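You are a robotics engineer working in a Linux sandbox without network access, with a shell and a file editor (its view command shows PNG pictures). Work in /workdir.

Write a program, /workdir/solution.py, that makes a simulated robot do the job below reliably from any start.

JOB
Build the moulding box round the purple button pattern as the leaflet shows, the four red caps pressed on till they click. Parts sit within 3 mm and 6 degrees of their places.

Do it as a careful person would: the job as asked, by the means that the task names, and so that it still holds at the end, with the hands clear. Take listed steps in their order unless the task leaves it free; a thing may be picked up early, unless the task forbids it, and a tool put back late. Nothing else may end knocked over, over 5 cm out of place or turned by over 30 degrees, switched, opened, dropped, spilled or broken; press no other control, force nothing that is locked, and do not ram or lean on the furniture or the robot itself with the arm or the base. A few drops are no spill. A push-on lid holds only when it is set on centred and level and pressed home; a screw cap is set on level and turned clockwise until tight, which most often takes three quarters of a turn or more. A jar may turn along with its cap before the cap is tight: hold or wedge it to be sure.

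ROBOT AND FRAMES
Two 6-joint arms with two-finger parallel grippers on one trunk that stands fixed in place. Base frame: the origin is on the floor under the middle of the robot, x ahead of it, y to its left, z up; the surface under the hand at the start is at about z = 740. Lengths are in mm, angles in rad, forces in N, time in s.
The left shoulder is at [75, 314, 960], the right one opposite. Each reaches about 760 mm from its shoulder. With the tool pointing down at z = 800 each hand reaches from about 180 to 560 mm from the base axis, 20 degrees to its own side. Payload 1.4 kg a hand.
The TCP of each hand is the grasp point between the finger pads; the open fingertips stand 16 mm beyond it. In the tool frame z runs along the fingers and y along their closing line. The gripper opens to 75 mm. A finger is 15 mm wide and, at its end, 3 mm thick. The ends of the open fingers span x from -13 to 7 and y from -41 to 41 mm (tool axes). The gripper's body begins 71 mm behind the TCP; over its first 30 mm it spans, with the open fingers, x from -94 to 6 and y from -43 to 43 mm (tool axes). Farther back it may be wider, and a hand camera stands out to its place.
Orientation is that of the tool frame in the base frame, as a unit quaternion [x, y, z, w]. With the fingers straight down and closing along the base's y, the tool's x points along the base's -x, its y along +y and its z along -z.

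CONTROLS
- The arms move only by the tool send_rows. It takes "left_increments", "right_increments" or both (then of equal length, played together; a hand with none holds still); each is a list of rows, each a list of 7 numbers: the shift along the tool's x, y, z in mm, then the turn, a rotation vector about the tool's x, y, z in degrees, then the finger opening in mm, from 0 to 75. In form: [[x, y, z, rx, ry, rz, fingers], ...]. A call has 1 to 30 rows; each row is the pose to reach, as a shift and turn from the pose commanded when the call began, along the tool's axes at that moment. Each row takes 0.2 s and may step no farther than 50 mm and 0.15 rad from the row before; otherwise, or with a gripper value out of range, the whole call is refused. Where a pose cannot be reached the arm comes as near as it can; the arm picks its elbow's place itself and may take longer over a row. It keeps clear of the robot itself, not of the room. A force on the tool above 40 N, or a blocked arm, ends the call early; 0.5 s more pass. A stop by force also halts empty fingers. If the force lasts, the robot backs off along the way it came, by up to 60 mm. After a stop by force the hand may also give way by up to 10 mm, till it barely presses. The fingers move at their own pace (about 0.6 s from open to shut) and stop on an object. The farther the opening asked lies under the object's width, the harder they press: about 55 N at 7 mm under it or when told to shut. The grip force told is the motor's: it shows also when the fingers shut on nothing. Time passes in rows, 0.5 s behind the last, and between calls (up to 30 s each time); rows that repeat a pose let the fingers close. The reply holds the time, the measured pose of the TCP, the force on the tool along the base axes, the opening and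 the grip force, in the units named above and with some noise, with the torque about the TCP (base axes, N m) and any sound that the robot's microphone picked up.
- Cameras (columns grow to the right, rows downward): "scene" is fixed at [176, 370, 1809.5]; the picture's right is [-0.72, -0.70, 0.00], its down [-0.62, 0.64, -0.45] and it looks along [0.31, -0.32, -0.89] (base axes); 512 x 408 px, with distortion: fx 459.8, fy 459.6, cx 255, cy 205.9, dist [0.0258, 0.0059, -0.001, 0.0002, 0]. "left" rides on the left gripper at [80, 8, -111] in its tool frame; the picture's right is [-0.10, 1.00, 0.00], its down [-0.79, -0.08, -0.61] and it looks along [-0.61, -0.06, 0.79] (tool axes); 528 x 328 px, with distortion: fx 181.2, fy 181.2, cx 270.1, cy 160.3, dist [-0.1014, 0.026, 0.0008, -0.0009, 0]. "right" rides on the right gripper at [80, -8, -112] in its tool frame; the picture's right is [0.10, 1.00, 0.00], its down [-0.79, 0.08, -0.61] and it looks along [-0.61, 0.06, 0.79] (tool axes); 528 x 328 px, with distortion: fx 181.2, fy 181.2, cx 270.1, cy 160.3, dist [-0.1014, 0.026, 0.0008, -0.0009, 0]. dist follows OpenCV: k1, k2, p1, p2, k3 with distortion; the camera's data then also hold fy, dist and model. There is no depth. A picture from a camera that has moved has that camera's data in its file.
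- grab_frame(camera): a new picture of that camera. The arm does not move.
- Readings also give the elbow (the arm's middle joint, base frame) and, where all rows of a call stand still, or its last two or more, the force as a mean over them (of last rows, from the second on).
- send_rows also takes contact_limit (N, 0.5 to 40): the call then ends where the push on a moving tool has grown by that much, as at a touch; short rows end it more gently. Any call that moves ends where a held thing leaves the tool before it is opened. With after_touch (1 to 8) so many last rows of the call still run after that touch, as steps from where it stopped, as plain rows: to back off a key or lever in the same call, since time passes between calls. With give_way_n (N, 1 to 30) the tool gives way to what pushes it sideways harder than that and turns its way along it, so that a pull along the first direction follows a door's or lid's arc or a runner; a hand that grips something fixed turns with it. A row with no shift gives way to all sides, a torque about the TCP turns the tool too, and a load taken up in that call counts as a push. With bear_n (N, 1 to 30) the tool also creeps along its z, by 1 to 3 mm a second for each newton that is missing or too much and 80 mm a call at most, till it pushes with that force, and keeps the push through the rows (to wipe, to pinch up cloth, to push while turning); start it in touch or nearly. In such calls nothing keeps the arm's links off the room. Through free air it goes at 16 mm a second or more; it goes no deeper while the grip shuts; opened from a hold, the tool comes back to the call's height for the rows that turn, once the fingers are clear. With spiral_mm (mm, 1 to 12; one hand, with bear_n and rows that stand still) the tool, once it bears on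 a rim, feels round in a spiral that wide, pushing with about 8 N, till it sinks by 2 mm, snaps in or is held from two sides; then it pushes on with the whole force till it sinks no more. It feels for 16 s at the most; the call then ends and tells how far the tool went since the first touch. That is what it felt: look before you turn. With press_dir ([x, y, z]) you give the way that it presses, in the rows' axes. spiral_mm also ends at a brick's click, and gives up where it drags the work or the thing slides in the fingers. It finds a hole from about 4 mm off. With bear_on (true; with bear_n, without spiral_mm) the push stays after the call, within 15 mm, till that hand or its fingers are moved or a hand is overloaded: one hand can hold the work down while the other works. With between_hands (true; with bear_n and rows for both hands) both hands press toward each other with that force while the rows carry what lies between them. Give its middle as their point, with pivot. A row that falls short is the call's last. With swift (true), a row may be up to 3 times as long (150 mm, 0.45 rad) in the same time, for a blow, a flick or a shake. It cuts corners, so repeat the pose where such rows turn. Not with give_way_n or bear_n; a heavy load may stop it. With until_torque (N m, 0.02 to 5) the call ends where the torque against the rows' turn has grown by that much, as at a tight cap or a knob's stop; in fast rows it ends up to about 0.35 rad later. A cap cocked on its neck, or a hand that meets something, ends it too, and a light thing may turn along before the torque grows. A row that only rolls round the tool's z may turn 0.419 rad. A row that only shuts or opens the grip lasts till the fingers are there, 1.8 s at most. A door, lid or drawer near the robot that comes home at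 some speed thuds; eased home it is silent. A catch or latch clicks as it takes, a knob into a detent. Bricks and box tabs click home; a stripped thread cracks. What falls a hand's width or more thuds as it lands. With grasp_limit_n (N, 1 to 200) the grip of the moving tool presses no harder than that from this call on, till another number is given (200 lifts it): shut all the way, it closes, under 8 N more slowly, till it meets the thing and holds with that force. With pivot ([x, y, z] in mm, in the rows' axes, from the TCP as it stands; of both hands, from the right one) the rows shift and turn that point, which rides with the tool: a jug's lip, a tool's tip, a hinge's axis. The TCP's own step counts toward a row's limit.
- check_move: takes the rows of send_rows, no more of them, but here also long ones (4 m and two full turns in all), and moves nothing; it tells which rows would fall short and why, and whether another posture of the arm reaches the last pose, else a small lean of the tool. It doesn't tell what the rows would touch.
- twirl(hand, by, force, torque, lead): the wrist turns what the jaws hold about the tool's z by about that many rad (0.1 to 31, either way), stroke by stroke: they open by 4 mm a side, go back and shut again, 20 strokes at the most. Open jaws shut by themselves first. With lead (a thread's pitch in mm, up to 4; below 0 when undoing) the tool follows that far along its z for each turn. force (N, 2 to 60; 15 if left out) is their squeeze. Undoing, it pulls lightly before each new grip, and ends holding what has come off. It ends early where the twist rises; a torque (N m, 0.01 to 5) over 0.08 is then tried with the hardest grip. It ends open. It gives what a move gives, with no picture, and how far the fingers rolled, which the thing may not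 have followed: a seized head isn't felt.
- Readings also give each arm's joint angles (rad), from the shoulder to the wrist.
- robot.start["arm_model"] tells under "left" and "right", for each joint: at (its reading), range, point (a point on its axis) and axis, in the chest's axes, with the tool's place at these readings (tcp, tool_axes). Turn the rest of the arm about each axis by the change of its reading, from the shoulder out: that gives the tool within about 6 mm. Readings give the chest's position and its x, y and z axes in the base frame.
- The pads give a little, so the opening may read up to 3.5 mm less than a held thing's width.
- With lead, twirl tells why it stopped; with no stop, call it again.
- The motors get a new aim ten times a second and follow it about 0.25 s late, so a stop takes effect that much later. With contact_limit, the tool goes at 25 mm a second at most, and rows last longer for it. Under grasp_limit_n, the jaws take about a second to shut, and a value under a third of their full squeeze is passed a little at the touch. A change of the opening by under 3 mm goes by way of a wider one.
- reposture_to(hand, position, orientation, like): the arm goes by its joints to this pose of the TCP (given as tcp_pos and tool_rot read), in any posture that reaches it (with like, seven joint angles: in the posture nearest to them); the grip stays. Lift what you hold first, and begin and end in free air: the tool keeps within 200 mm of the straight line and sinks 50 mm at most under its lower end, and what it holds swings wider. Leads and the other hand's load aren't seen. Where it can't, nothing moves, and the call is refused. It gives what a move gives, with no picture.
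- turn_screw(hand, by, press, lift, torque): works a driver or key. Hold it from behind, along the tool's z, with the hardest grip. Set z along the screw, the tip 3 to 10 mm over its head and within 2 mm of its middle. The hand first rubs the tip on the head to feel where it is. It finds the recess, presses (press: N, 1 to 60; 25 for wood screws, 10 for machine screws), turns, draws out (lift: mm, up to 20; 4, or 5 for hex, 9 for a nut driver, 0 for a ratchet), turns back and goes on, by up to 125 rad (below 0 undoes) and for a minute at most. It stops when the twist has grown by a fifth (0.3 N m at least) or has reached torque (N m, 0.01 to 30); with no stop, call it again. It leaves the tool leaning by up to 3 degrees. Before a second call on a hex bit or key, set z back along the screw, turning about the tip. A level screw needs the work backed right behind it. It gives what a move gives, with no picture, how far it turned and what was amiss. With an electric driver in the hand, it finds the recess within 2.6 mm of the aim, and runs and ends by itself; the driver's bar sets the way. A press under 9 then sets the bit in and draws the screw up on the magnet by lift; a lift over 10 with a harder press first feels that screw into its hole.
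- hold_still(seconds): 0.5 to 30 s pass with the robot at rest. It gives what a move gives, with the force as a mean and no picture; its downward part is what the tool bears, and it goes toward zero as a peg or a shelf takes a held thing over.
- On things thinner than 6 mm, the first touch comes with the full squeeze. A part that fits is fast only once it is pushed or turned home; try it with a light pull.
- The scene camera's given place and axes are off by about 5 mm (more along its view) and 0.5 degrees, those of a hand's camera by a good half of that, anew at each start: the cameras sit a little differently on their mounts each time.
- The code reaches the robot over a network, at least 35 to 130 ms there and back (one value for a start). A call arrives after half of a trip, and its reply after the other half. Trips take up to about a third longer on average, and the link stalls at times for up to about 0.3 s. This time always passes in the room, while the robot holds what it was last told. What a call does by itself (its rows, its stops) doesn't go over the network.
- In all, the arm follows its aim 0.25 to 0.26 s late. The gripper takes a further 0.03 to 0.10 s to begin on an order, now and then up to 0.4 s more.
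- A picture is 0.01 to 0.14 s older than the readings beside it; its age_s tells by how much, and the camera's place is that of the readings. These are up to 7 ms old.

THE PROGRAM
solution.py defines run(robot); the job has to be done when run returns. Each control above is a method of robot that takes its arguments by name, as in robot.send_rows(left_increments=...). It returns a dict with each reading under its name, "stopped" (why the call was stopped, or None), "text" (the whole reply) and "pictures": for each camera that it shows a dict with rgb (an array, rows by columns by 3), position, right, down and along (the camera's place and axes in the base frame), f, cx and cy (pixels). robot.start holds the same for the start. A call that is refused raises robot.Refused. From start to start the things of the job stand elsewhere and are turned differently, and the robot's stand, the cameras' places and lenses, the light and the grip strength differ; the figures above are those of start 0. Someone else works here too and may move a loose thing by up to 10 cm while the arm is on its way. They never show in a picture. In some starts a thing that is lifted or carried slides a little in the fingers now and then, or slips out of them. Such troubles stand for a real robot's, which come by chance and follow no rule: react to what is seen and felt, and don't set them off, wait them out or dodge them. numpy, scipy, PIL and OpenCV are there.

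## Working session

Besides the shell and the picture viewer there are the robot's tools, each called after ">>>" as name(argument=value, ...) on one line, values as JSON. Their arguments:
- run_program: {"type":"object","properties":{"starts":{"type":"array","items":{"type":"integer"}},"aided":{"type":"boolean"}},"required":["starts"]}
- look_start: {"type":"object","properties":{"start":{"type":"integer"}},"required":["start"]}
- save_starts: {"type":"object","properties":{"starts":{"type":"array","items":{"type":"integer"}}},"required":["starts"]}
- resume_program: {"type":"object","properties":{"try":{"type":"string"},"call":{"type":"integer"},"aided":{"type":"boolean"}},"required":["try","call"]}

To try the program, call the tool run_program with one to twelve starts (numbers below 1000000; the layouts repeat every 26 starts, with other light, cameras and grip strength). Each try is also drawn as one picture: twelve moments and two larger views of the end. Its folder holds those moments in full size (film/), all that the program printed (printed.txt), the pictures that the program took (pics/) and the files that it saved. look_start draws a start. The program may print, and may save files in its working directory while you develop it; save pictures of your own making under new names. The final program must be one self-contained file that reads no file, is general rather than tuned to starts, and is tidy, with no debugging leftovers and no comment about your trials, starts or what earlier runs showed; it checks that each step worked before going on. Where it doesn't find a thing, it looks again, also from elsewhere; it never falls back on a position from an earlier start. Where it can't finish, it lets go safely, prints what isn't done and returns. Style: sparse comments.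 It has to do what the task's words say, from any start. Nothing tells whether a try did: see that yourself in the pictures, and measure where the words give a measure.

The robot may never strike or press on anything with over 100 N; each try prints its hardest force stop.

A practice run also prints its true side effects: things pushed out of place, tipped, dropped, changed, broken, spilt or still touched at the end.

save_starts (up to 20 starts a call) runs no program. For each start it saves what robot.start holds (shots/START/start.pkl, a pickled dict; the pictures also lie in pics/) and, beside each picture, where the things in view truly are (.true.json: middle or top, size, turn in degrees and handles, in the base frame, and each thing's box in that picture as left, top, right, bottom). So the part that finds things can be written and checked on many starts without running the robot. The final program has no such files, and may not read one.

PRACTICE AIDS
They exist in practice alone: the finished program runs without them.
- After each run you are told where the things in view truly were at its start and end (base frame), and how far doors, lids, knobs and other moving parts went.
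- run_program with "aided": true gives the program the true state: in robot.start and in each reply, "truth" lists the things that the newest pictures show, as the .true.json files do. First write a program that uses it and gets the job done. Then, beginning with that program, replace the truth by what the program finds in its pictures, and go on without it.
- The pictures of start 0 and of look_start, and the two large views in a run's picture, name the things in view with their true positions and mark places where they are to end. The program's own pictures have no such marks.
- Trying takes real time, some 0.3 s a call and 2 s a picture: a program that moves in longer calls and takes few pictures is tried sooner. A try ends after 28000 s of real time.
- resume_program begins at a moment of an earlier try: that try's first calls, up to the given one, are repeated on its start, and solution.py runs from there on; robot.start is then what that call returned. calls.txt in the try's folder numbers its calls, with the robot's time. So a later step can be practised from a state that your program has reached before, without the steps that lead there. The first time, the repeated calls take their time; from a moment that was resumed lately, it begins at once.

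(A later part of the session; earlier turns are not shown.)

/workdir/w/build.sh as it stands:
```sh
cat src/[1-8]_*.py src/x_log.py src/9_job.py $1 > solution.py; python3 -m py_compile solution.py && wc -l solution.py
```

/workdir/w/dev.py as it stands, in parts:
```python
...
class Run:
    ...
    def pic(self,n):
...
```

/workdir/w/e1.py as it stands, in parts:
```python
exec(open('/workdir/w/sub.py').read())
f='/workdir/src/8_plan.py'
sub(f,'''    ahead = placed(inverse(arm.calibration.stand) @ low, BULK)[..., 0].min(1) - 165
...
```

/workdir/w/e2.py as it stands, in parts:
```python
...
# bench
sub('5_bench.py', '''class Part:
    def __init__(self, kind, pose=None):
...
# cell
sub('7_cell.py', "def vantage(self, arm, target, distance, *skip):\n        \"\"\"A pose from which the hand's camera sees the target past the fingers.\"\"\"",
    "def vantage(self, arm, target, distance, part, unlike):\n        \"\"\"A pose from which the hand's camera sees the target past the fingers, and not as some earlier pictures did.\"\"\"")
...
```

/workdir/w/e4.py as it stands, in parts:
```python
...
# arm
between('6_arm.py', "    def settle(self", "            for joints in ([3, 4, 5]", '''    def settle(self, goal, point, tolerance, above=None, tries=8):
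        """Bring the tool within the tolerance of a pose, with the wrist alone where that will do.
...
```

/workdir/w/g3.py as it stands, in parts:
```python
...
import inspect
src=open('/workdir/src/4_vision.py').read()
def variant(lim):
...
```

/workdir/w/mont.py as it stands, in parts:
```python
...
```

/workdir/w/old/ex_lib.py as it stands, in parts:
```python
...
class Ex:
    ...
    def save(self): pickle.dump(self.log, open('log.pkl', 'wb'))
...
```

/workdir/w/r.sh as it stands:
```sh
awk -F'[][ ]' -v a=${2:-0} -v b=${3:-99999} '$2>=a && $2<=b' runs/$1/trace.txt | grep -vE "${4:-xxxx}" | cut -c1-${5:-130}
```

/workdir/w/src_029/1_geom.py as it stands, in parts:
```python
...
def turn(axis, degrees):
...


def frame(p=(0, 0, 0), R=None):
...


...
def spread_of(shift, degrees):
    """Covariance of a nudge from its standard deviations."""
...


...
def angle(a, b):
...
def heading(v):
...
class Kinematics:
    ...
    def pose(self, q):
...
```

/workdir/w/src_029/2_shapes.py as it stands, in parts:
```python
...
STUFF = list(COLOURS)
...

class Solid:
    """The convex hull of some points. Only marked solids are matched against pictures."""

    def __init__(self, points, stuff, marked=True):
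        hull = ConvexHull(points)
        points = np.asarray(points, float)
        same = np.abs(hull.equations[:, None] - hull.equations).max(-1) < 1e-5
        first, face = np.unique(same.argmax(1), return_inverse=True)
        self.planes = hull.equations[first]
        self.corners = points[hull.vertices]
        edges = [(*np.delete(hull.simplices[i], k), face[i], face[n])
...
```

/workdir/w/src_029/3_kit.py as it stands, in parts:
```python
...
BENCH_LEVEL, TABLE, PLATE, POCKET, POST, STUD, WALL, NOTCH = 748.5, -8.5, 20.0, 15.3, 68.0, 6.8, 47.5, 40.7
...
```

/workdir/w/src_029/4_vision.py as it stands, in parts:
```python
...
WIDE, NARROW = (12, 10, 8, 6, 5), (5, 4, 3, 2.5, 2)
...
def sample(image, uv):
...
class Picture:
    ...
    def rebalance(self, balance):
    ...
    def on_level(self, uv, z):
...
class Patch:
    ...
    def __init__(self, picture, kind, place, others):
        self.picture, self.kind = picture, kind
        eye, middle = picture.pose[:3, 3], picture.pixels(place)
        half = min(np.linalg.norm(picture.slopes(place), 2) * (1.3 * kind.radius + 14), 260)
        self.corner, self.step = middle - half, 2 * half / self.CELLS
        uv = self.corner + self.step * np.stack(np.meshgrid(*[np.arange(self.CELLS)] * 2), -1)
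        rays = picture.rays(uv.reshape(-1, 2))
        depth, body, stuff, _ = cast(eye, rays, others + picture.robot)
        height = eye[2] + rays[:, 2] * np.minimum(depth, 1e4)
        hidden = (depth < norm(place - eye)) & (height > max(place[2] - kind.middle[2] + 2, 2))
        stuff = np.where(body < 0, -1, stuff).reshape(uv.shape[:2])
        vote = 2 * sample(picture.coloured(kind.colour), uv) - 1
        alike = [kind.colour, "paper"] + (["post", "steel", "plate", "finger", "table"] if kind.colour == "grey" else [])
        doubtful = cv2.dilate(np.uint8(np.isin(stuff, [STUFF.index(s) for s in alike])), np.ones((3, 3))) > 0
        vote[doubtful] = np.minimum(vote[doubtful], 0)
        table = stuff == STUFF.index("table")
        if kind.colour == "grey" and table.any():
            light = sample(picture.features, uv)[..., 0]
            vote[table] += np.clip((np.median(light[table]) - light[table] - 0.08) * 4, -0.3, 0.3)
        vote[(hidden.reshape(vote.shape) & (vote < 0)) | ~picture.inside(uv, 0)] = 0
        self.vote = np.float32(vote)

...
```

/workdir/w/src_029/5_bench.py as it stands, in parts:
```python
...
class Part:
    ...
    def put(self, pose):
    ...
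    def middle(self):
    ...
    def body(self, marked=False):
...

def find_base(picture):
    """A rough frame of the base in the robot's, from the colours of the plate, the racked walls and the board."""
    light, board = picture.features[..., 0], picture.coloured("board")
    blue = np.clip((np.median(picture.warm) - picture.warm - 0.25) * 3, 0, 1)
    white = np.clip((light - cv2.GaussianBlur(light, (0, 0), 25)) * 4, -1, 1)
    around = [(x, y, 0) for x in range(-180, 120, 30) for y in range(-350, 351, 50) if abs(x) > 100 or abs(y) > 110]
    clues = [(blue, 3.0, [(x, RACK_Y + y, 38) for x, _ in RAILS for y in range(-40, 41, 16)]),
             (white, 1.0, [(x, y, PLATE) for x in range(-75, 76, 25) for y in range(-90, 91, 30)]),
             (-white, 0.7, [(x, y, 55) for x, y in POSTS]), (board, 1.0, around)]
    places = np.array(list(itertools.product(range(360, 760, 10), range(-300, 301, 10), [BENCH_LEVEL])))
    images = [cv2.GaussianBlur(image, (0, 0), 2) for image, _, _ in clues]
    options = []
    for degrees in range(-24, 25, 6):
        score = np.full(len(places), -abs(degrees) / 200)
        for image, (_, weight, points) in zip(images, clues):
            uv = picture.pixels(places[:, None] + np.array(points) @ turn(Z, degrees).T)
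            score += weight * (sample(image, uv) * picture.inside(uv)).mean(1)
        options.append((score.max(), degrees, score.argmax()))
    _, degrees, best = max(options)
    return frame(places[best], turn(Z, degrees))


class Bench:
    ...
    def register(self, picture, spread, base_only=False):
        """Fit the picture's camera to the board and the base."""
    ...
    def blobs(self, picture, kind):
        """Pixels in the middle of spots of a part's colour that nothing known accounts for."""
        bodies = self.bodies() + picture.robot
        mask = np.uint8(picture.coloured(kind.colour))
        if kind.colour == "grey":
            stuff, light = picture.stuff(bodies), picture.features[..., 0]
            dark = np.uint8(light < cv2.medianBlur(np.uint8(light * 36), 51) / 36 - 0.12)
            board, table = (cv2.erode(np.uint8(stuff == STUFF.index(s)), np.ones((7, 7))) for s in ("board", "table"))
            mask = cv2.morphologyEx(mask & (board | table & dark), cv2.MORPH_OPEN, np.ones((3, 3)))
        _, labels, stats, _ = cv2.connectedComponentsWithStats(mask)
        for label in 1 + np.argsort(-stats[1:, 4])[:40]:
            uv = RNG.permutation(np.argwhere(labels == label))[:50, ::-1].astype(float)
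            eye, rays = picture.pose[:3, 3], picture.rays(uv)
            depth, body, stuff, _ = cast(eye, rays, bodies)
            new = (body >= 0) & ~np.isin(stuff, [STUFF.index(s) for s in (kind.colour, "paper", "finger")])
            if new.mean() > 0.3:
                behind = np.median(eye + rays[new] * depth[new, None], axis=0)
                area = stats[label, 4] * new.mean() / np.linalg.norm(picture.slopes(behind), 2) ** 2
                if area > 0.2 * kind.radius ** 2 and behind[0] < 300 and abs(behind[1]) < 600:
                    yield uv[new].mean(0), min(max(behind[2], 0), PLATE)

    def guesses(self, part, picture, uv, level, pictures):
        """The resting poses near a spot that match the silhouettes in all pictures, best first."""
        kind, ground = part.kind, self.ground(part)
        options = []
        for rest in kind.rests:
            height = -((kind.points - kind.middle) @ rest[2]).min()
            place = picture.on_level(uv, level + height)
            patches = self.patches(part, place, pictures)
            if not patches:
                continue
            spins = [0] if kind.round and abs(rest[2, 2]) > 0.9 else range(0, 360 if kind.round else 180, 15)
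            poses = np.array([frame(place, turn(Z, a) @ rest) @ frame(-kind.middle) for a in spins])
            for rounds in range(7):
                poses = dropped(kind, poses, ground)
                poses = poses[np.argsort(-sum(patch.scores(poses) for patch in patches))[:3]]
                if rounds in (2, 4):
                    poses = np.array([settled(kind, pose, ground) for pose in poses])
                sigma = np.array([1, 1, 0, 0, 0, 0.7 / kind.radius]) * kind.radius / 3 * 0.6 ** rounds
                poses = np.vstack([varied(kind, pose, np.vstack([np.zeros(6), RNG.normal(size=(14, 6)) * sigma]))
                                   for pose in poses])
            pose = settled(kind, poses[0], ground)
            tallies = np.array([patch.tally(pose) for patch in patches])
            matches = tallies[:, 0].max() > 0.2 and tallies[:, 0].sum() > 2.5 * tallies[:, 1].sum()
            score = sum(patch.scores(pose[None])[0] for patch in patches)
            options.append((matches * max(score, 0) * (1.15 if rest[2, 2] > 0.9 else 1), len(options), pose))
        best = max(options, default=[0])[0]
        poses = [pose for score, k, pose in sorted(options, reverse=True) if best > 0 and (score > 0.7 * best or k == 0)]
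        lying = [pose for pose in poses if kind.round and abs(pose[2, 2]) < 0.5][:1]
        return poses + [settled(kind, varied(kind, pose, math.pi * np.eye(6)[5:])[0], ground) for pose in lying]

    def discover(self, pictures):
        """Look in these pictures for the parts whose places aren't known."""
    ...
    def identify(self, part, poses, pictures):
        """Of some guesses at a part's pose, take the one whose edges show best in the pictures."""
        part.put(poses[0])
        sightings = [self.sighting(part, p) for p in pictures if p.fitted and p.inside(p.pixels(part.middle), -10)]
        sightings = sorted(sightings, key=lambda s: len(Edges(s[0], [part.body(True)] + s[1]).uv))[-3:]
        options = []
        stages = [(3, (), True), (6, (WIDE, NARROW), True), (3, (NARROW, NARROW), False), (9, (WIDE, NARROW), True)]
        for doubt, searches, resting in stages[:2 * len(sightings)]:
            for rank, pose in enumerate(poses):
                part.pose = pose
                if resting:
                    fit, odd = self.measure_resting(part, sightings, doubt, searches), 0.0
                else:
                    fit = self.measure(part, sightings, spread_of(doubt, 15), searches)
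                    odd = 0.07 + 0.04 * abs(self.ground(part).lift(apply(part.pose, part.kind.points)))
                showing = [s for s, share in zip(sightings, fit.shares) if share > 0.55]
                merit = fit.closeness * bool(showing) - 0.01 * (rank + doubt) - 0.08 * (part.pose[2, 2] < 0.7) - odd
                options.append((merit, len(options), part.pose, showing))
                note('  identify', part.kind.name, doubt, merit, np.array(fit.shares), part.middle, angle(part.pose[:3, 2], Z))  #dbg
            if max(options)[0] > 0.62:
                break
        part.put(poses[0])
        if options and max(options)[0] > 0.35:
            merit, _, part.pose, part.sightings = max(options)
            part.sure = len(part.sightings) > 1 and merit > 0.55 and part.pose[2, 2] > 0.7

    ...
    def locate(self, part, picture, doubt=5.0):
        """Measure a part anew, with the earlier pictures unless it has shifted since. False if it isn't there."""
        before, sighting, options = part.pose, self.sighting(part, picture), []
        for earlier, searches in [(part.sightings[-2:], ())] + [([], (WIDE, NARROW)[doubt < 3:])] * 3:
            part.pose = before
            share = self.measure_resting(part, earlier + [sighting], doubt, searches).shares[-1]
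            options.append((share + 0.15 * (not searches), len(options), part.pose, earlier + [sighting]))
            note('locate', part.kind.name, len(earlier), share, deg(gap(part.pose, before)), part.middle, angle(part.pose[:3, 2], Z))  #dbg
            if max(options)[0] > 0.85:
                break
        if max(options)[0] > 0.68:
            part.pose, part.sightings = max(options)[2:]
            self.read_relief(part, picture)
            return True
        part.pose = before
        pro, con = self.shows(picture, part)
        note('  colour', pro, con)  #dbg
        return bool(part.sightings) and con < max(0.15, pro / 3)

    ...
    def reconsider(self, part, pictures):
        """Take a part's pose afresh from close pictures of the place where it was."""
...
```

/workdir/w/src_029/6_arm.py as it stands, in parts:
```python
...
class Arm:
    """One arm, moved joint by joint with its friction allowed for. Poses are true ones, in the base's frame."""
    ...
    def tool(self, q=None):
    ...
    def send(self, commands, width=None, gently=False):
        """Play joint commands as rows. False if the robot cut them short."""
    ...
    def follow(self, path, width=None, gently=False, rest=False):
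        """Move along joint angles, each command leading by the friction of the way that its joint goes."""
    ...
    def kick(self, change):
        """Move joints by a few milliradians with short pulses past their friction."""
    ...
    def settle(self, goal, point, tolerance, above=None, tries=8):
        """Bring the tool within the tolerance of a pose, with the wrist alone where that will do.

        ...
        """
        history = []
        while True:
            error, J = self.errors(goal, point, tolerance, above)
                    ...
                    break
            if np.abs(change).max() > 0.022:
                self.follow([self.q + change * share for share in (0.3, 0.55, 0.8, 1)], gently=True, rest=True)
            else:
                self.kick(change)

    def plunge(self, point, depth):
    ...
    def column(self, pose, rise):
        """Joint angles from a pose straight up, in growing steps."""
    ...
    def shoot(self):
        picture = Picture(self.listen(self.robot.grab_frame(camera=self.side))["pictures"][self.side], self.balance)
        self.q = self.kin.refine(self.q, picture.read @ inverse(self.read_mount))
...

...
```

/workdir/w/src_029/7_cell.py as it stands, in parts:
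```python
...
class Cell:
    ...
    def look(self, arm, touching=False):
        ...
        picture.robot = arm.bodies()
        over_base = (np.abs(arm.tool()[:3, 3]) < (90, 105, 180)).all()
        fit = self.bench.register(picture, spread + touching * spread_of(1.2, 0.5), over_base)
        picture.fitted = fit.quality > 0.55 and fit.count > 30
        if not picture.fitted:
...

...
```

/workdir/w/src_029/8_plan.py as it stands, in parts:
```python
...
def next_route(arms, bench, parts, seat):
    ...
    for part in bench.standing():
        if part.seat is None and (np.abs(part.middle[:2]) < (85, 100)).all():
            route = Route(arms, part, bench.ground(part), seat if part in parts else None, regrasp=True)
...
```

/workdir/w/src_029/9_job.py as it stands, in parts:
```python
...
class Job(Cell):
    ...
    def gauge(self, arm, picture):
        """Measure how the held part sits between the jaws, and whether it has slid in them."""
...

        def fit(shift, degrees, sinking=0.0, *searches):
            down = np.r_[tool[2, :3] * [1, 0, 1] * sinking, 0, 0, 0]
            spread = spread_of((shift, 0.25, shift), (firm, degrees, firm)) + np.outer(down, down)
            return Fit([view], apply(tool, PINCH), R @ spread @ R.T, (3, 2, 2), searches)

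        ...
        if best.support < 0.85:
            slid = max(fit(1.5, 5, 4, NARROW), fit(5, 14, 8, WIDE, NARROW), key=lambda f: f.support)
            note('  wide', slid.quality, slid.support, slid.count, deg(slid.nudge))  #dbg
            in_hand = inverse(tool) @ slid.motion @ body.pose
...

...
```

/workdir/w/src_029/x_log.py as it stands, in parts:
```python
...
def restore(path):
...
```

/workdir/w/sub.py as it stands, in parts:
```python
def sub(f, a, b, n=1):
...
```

View /workdir/w/a.png

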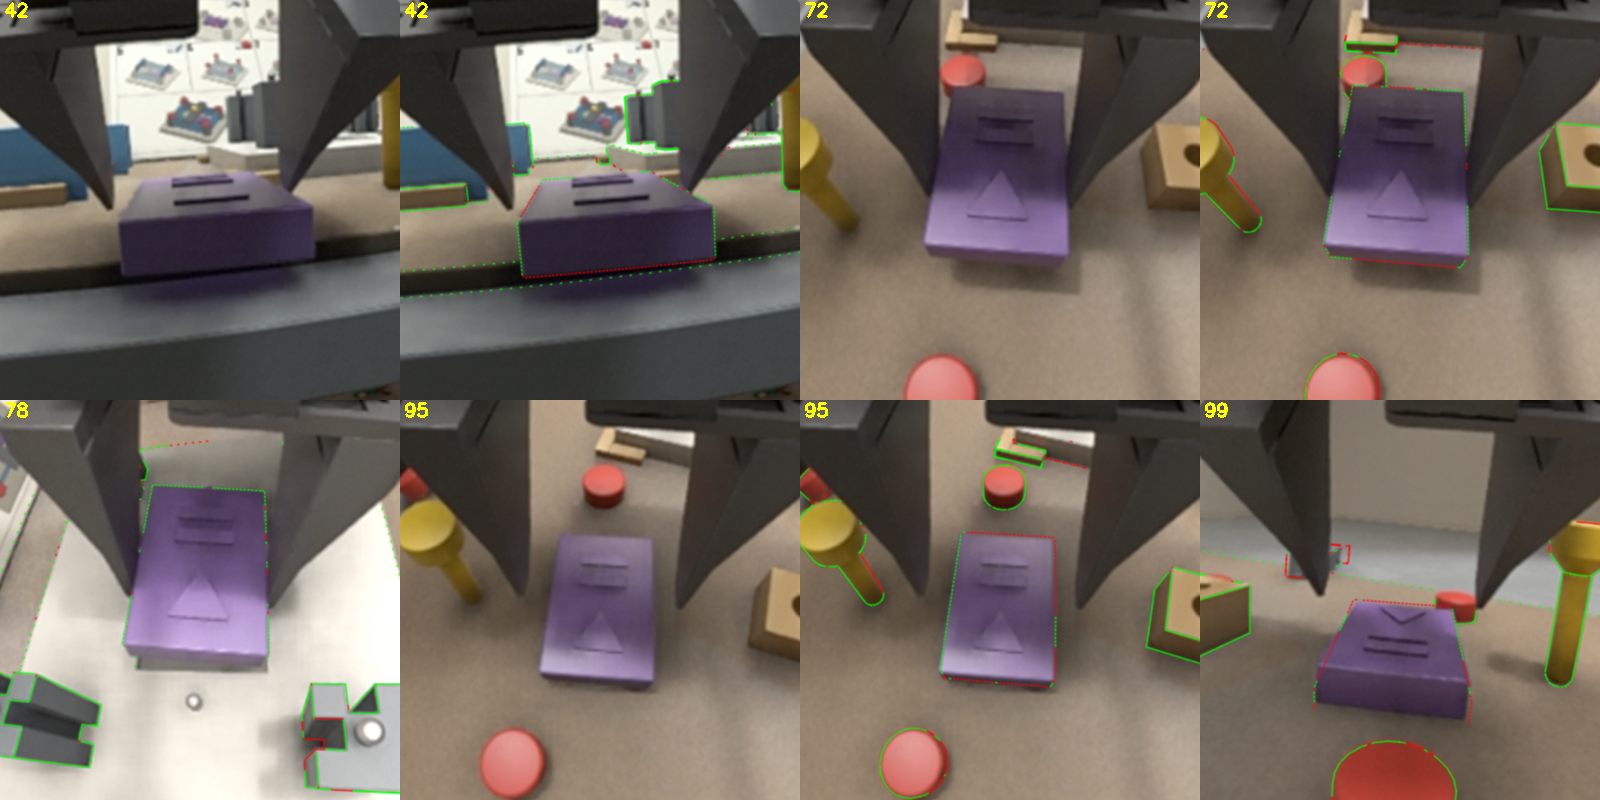

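```bash
cd /workdir; cat > w/e18.py <<'E'
exec(open('/workdir/w/dev.py').read())
import re
rows=[]
for d in sorted(glob.glob('/workdir/runs/%s*'%sys.argv[1])):
    R=Run(os.path.basename(d))
    for l in open(d+'/trace.txt'):
        if ' kick ' not in l: continue
        n=int(l[1:].split()[0]); a,b=[np.array(x.split(),float) for x in re.findall(r'\[([^\]s]*)\]',l)]
        nm,kw,r=R.log[n]; side='left' if 'left_increments' in kw else 'right'
        rows.append(np.r_[r[side+'_joint angles'][3],a,b,int(d[-3:]),n])
rows=np.array(rows); np.save('/workdir/w/kicks.npy',rows)
for j in (0,1,2,3):
    print('joint',j)
    for lo,hi in ((0,.7),(.7,.9),(.9,1.2),(1.2,3)):
        out=[]
        for a,b in ((0.8,4),(4,8),(8,14),(14,23)):
            for s in (-1,1):
                m=(rows[:,0]>=lo)&(rows[:,0]<hi)&(s*rows[:,1+j]>a)&(s*rows[:,1+j]<=b)
                e=s*(rows[m,7+j]-rows[m,1+j]); out.append('%3d:%5.1f±%4.1f'%(m.sum(),e.mean(),e.std()) if m.any() else ' '*14)
        print(' ',lo,'|'.join(out))
E
python3 w/e18.py 029; sh w/r.sh 029_start122 78 82 "look|gauge"
```

```text
joint 0
  0               |              |              |              |              |              |              |              
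  0.7               |              |  1: -0.5± 0.0|  2:  0.5± 0.4|              |              |              |              
  0.9               |  5: -0.8± 0.3|  2: -0.3± 0.3|  2:  0.4± 0.2|              |              |              |              
  1.2               |  1: -1.1± 0.0|              |              |              |  1: -1.0± 0.0|              |  2:  1.7± 0.4
joint 1
  0               |              |              |              |              |              |              |              
  0.7               |              |              |              |  2: -6.9± 0.7|  2:  5.2± 1.9|              |              
  0.9               |              |              |              |  1: -0.4± 0.0|  1:  0.6± 0.0|              |              
  1.2               |              |  3:  1.5± 0.8|  2:  5.0± 2.5|              |  1:  5.9± 0.0|  1:  5.1± 0.0|              
joint 2
  0               |              |              |              |  5:  7.2± 8.3|  1:  5.5± 0.0|  5: -0.2±20.8|  9:  4.2±13.0
  0.7               |  1: -0.2± 0.0|  1:  6.2± 0.0|  2:  1.7± 5.9|  8: -1.3± 5.1|  2:  8.7± 0.7|  2: 12.0± 1.6|  1:  3.3± 0.0
  0.9               |              |              | 10:  0.9± 4.7| 16: -5.0± 6.3| 11: -0.3± 4.5| 13:  1.8± 5.6|  6:  3.3± 6.0
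  1.2               |  1:  3.9± 0.0|  2: -0.2± 4.1| 16:  0.2± 3.3|  7: -3.5± 5.3| 19:  0.7± 3.9|  1:  3.1± 0.0|  2:  4.7± 0.0
joint 3
  0   4:  1.2± 7.5|  3:  2.4± 2.2|  1: -5.2± 0.0|  3: -0.7± 3.1|  7:  1.4± 8.8|  2: 11.0± 9.5|  2: -5.4±16.3|  2: -8.3± 6.0
  0.7  49: -0.2± 2.7| 21:  1.8± 3.6| 20:  0.6± 4.7| 10: -1.5± 4.3| 14: -0.5± 5.7| 12: -3.7± 5.1|  6: -0.7± 3.9|  1: 13.2± 0.0
  0.9 174:  0.5± 2.8|114:  1.7± 3.0| 90: -0.7± 4.1| 59:  1.6± 3.4| 57:  2.3± 4.1| 12:  2.3± 4.4| 26:  0.6± 5.3|  2: -1.2± 1.5
  1.2  55: -0.3± 2.7| 42:  0.9± 2.3| 35:  1.3± 3.8| 13:  0.3± 2.0| 26:  1.3± 4.0| 10:  0.8± 4.0| 27:  1.0± 4.0|  1: -4.3± 0.0
[78 139s] ALIGN [-0.51  1.31  7.67 -0.   -0.54  0.32]
[78 139s] settle [-0.51  1.31  7.67 -0.   -0.54  0.31]
[79 141s] settle [-1.1   0.47 -6.17  0.09 -0.82  0.04]
[80 142s] kick [  0.     0.    20.87 -10.91  -4.26   0.23] [ 0.03  2.78 38.22 -8.57 -3.71  0.62]
[80 142s] settle [ 4.03  1.55  5.33  0.13 -1.56  0.02]
[81 144s] kick [  0.     0.   -13.79  -8.74  -0.55  -0.27] [ -0.24  -6.24 -29.73  -7.28  -0.35   0.33]
[81 144s] settle [-2.01 -0.7  -6.37 -0.25 -0.56  0.  ]
[82 145s] kick [ 0.    0.   19.88 -4.62 -0.05 -0.26] [ 0.21  7.68 33.92  0.61 -1.49 -0.45]
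[82 145s] settle [ 3.27  0.91  5.29 -0.05 -1.36 -0.01]
[82 145s] DELIVER False [ -50. -220.    0.] tilt 0.00 lean 6.25 depth 0
```

```bash
cd /workdir; cat > w/t.py <<'E'
exec(open('/workdir/w/sub.py').read())
sub('6_arm.py','''        history = []
''','''        history, zeal = [], np.ones(6)
''')
sub('6_arm.py','''            if np.abs(change).max() > 0.022:
                self.follow([self.q + change * share for share in (0.3, 0.55, 0.8, 1)], gently=True, rest=True)
            else:
                self.kick(change)
''','''            before, step = self.q, change / zeal
            if np.abs(step).max() > 0.022:
                self.follow([self.q + step * share for share in (0.3, 0.55, 0.8, 1)], gently=True, rest=True)
            else:
                self.kick(step)
            overshoot = (self.q - before) / np.where(np.abs(change) > 0.008, change, np.inf)
            zeal *= np.where(overshoot > 1.5, np.minimum(overshoot, 2), 1)
''')
sub('5_bench.py','con < max(0.15, pro / 3)','con < max(0.15, pro / 2)')
sub('5_bench.py','''            board, table = (cv2.erode(np.uint8(stuff == STUFF.index(s)), np.ones((7, 7))) for s in ("board", "table"))
            mask = cv2.morphologyEx(mask & (board | table & dark), cv2.MORPH_OPEN, np.ones((3, 3)))
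''','''            tinted, pale = (cv2.erode(np.uint8(made_of(stuff, *names)), np.ones((7, 7)))
                            for names in (("board", "wood", "blue", "purple"), ("table", "plate")))
            mask = cv2.morphologyEx(mask & (tinted | pale & dark), cv2.MORPH_OPEN, np.ones((3, 3)))
''')
sub('5_bench.py','''~np.isin(stuff, [STUFF.index(s) for s in (kind.colour, "paper", "finger")])''','''~made_of(stuff, kind.colour, "paper", "finger")''')
sub('2_shapes.py','''

class Solid:''','''

def made_of(stuff, *names):
    return np.isin(stuff, [STUFF.index(name) for name in names])


class Solid:''')
sub('4_vision.py','''        alike = [kind.colour, "paper"] + (["post", "steel", "plate", "finger", "table"] if kind.colour == "grey" else [])
        doubtful = cv2.dilate(np.uint8(np.isin(stuff, [STUFF.index(s) for s in alike])), np.ones((3, 3))) > 0
''','''        alike = made_of(stuff, kind.colour, "paper")
        if kind.colour == "grey":
            alike |= (stuff < 0) | made_of(stuff, "post", "steel", "plate", "finger", "table")
        doubtful = cv2.dilate(np.uint8(alike), np.ones((3, 3))) > 0
''')
sub('5_bench.py','''            poses = np.array([frame(place, turn(Z, a) @ rest) @ frame(-kind.middle) for a in spins])
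''','''            atop = picture.on_level(uv, POST + height)
            poses = np.array([frame(at, turn(Z, a) @ rest) @ frame(-kind.middle)
                              for at in [place] + [atop] * over_base(atop) for a in spins])
''')
sub('5_bench.py','''def find_base(picture):''','''def over_base(place, margin=0):
    return bool((np.abs(place[:2]) < np.add((85, 100), margin)).all())


def find_base(picture):''')
sub('7_cell.py','''        over_base = (np.abs(arm.tool()[:3, 3]) < (90, 105, 180)).all()
        fit = self.bench.register(picture, spread + touching * spread_of(1.2, 0.5), over_base)
''','''        at_base = over_base(arm.tool()[:3, 3], 5) and arm.tool()[2, 3] < 180
        fit = self.bench.register(picture, spread + touching * spread_of(1.2, 0.5), at_base)
''')
sub('8_plan.py','(np.abs(part.middle[:2]) < (85, 100)).all()','over_base(part.middle)')
sub('9_job.py','''        def fit(shift, degrees, sinking=0.0, *searches):
            down = np.r_[tool[2, :3] * [1, 0, 1] * sinking, 0, 0, 0]
            spread = spread_of((shift, 0.25, shift), (firm, degrees, firm)) + np.outer(down, down)
''','''        def fit(shift, degrees, slide=0 * Z, *searches):
            slide = np.r_[slide @ tool[:3, :3] * [1, 0, 1], 0, 0, 0]
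            spread = spread_of((shift, 0.25, shift), (firm, degrees, firm)) + np.outer(slide, slide)
''')
sub('9_job.py','''            slid = max(fit(1.5, 5, 4, NARROW), fit(5, 14, 8, WIDE, NARROW), key=lambda f: f.support)
''','''            options = [fit(1.5, 5, 4 * Z, NARROW), fit(5, 14, 8 * Z, WIDE, NARROW)]
            if best.support < 0.6 and not kind.round:
                options.append(fit(1.5, 3, 12 * body.pose[:3, 0], WIDE, NARROW))
            slid = max(options, key=lambda option: option.support)
''')
E
python3 w/t.py; ls runs/029_start121/ runs/029_start129 | grep state | tr '\n' ' '; cat > w/g4.py <<'E'
exec(open('/workdir/w/dev.py').read())
def note(*a): print('   ',*[f'{x:.2f}' if isinstance(x,float) else x for x in a])
R=Run('029_start129'); job=restore(glob.glob('/workdir/runs/029_start129/state_11_*')[0]); arm=job.arms[1]
part=[p for p in job.bench.parts if p.kind.name=='bridge'][0]; job.bench.parts.remove(part); arm.held=part; arm.held_width=30
for n in (491,493,497,499):
    p=R.pic(n); arm.anchor=arm.in_hand=R.kept[491]['held'][1]; print(n); job.gauge(arm,p)
R=Run('029_start121')
def note(*a):
    if a[0]=='found': print('   ',*a)
for n in (445,452,456,460,463,466,490,493,506,521,524,560):
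    job=restore(glob.glob('/workdir/runs/029_start121/state_11_*')[0]); part=[p for p in job.bench.parts if p.kind.name=='bridge'][0]; part.put(None)
    if R.log[n][0]!='grab_frame': n=[k for k in range(n-3,n+4) if R.log[k][1].get('camera')=='scene'][0]
    p=R.pic(n); p.fitted=n in R.kept
    if not p.fitted: p.pose=job.scene_pose; p.rebalance(job.scene_balance)
    t=time.time(); job.bench.discover([p]); print(n,None if part.pose is None else (part.middle,angle(part.pose[:3,2],Z),heading(part.pose[:3,0]),len(part.sightings)),round(time.time()-t,1))
E
python3 w/g4.py
```

```text
state_0_35.pkl state_10_381.pkl state_11_417.pkl state_1_72.pkl state_2_106.pkl state_3_142.pkl state_4_177.pkl state_5_212.pkl state_6_246.pkl state_7_283.pkl state_8_317.pkl state_9_352.pkl state_0_35.pkl state_10_445.pkl state_11_481.pkl state_12_591.pkl state_1_80.pkl state_2_116.pkl state_3_152.pkl state_4_192.pkl state_5_231.pkl state_6_293.pkl state_7_330.pkl state_8_366.pkl state_9_412.pkl 491
    gauge 0.24 0.28 335 [-0.   -0.24  1.79 -0.29  0.1  -1.22]
      wide 0.84 0.97 299 [ 12.6  -11.89   0.54   0.12   2.16  -0.24]
      refutes 157 0.95 223 0.00
    SLID [ 12.6  -11.89   0.54   0.12   2.16  -0.24]
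493
    gauge 0.19 0.28 365 [ 0.14 -0.37  1.79 -0.09  0.22 -1.33]
      wide 0.80 0.96 292 [ 12.92 -12.01   0.06   0.32   1.94  -0.27]
      refutes 159 0.96 247 0.03
    SLID [ 12.92 -12.01   0.06   0.32   1.94  -0.27]
497
    gauge 0.19 0.29 331 [ 0.18 -0.08  0.95 -0.23 -0.87 -1.13]
      wide 0.94 0.94 293 [17.65  0.1   0.65 -1.05  1.68 -0.31]
      refutes 169 0.96 220 0.09
    SLID [17.65  0.1   0.65 -1.05  1.68 -0.31]
499
    gauge 0.22 0.27 360 [-0.06 -0.08  1.42 -0.4  -0.54 -1.16]
      wide 0.97 0.97 289 [17.54  0.14  0.62 -1.09  1.7  -0.3 ]
      refutes 154 0.97 242 0.04
    SLID [17.54  0.14  0.62 -1.09  1.7  -0.3 ]
    found bridge [-23.09 -13.08  55.12] 21.85546601702127
445 (array([-23.09, -13.08,  55.12]), 21.85546601702127, -178.4391367777693, 0) 0.7
452 None 0.0
    found bridge [-140.07  227.9    18.35] 5.498879922552443
456 (array([-140.07,  227.9 ,   18.35]), 5.498879922552443, 46.43837693783054, 0) 0.2
    found bridge [-28.77 -13.91  55.04] 21.651764857232045
460 (array([-28.77, -13.91,  55.04]), 21.651764857232045, 1.1772210887307053, 0) 1.1
463 None 0.1
466 None 0.1
    found bridge [-47.01  11.44  73.53] 78.94707406562051
490 (array([-47.01,  11.44,  73.53]), 78.94707406562051, -10.193179033122377, 0) 0.9
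    found bridge [ -8.19 -13.8   71.52] 174.61736491998752
493 (array([ -8.19, -13.8 ,  71.52]), 174.61736491998752, -175.46715973838852, 0) 0.7
    found bridge [-46.1   -7.93  68.04] 5.574287497859443
506 (array([-46.1 ,  -7.93,  68.04]), 5.574287497859443, 0.9952980062676307, 0) 0.8
521 None 0.1
524 None 0.0
560 None 0.2
```

```bash
cd /workdir; cat > w/t.py <<'E'
exec(open('/workdir/w/sub.py').read())
sub('4_vision.py','''        table = stuff == STUFF.index("table")
        if kind.colour == "grey" and table.any():
            light = sample(picture.features, uv)[..., 0]
            vote[table] += np.clip((np.median(light[table]) - light[table] - 0.08) * 4, -0.3, 0.3)
''','''        for name, darker in (("table", 0.08), ("plate", 0.15), ("paper", 0.2)) if kind.colour == "grey" else ():
            light = sample(picture.features, uv)[made_of(stuff, name), 0]
            if len(light):
                vote[made_of(stuff, name)] += np.clip((np.median(light) - light - darker) * 4, -0.3, 0.3)
''')
sub('5_bench.py','''(3, (NARROW, NARROW), False), (9, (WIDE, NARROW), True)]
        for doubt, searches, resting in stages[:2 * len(sightings)]:''','''(3, (NARROW, NARROW), False), (9, (WIDE, NARROW), True),
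                  (8, (WIDE, NARROW), False)]
        for doubt, searches, resting in stages if len(sightings) > 1 else stages[:2 * len(sightings)]:''')
E
python3 w/t.py; cat > w/g4.py <<'E'
exec(open('/workdir/w/dev.py').read())
R=Run('029_start121')
def show(part): return None if part.pose is None else (part.middle,round(angle(part.pose[:3,2],Z)),round(heading(part.pose[:3,0])),len(part.sightings))
for a,b in ((445,452),(452,445),(460,490),(490,506),(493,445),(506,463),(521,445)):
    job=restore(glob.glob('/workdir/runs/029_start121/state_11_*')[0]); part=[p for p in job.bench.parts if p.kind.name=='bridge'][0]; part.put(None)
    ps=[R.pic(a),R.pic(b)]
    for p in ps: p.fitted=True
    t=time.time(); job.bench.discover(ps[:1]); out=[show(part)]
    if part.pose is None: job.bench.discover(ps[1:]); out.append(show(part))
    for _ in range(2):
        if part.pose is not None: job.bench.reconsider(part,ps); out.append(show(part))
    print(a,b,*out,round(time.time()-t,1))
E
python3 w/g4.py | sed 's/array//g'
```

```text
445 452 (([-10.21,  -7.47,  73.27]), 18, -178, 1) (([-11.3 ,  -6.76,  74.39]), 18, -178, 2) (([-11.32,  -6.75,  74.43]), 19, -178, 2) 1.1
452 445 None (([ -0.58, -14.08,  64.18]), 17, -175, 1) (([-11.3 ,  -6.77,  74.42]), 19, -178, 2) (([-11.33,  -6.77,  74.44]), 19, -178, 2) 2.2
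460 490 (([ -0.76, -13.2 ,  63.71]), 18, 5, 1) (([-11.4 ,  -6.75,  74.43]), 18, 2, 2) (([-11.57,  -6.65,  74.59]), 18, 1, 2) 2.3
490 506 (([-43.91,   2.34,  70.69]), 109, 8, 0) (([-11.6 ,  -6.61,  74.67]), 18, -178, 2) (([-11.72,  -6.6 ,  74.78]), 18, -178, 2) 1.8
493 445 (([-11.25,  -8.76,  71.52]), 16, 172, 0) (([-11.49,  -6.92,  74.5 ]), 18, 1, 2) (([-11.49,  -6.92,  74.5 ]), 18, 1, 2) 2.4
506 463 (([-14.29,  -4.52,  69.21]), 41, -1, 0) (([-11.66,  -6.64,  74.89]), 18, 2, 2) (([-11.68,  -6.63,  74.9 ]), 18, 2, 2) 4.8
521 445 None (([-14.21, -10.54,  69.84]), 161, 2, 0) (([-11.91,  -6.41,  75.2 ]), 161, 2, 2) (([-11.16,  -7.08,  74.27]), 18, 2, 2) 6.0
```

```bash
cd /workdir; cat > w/d5.py <<'E'


_follow, _fill, TOSS = Arm.follow, Job.fill, {}
def _fill2(self, name, seat):
    if 'rng' not in TOSS:
        TOSS['rng'] = np.random.default_rng(int(self.robot.start['pictures']['left']['rgb'].sum()) + SALT)
        TOSS['late'] = TOSS['rng'].random() < 0.5
    late = name in ('cap', 'bridge', 'pin')
    TOSS['on'] = TOSS['rng'].random() < ({'cap': 0.3}.get(name, 0.9) if late else 0 if TOSS['late'] else 0.45)
    _fill(self, name, seat)
def _follow2(self, path, width=None, gently=False, rest=False):
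    if self.held and TOSS.get('on') and len(path) > 10 and not gently:
        TOSS['on'] = False
        k = int(len(path) * TOSS['rng'].uniform(0.3, 1.0))
        note('TOSS', self.held.kind.name, k, len(path))
        _follow(self, path[:k])
        self.send([self.command], self.held_width + 18)
        _follow(self, self.column(self.tool(), 15))
        raise Dropped
    return _follow(self, path, width, gently, rest)
Arm.follow, Job.fill = _follow2, _fill2
BUDGET, SALT = 1100, 0
E
sh w/build.sh w/d5.py
```

```text
2460 solution.py
```

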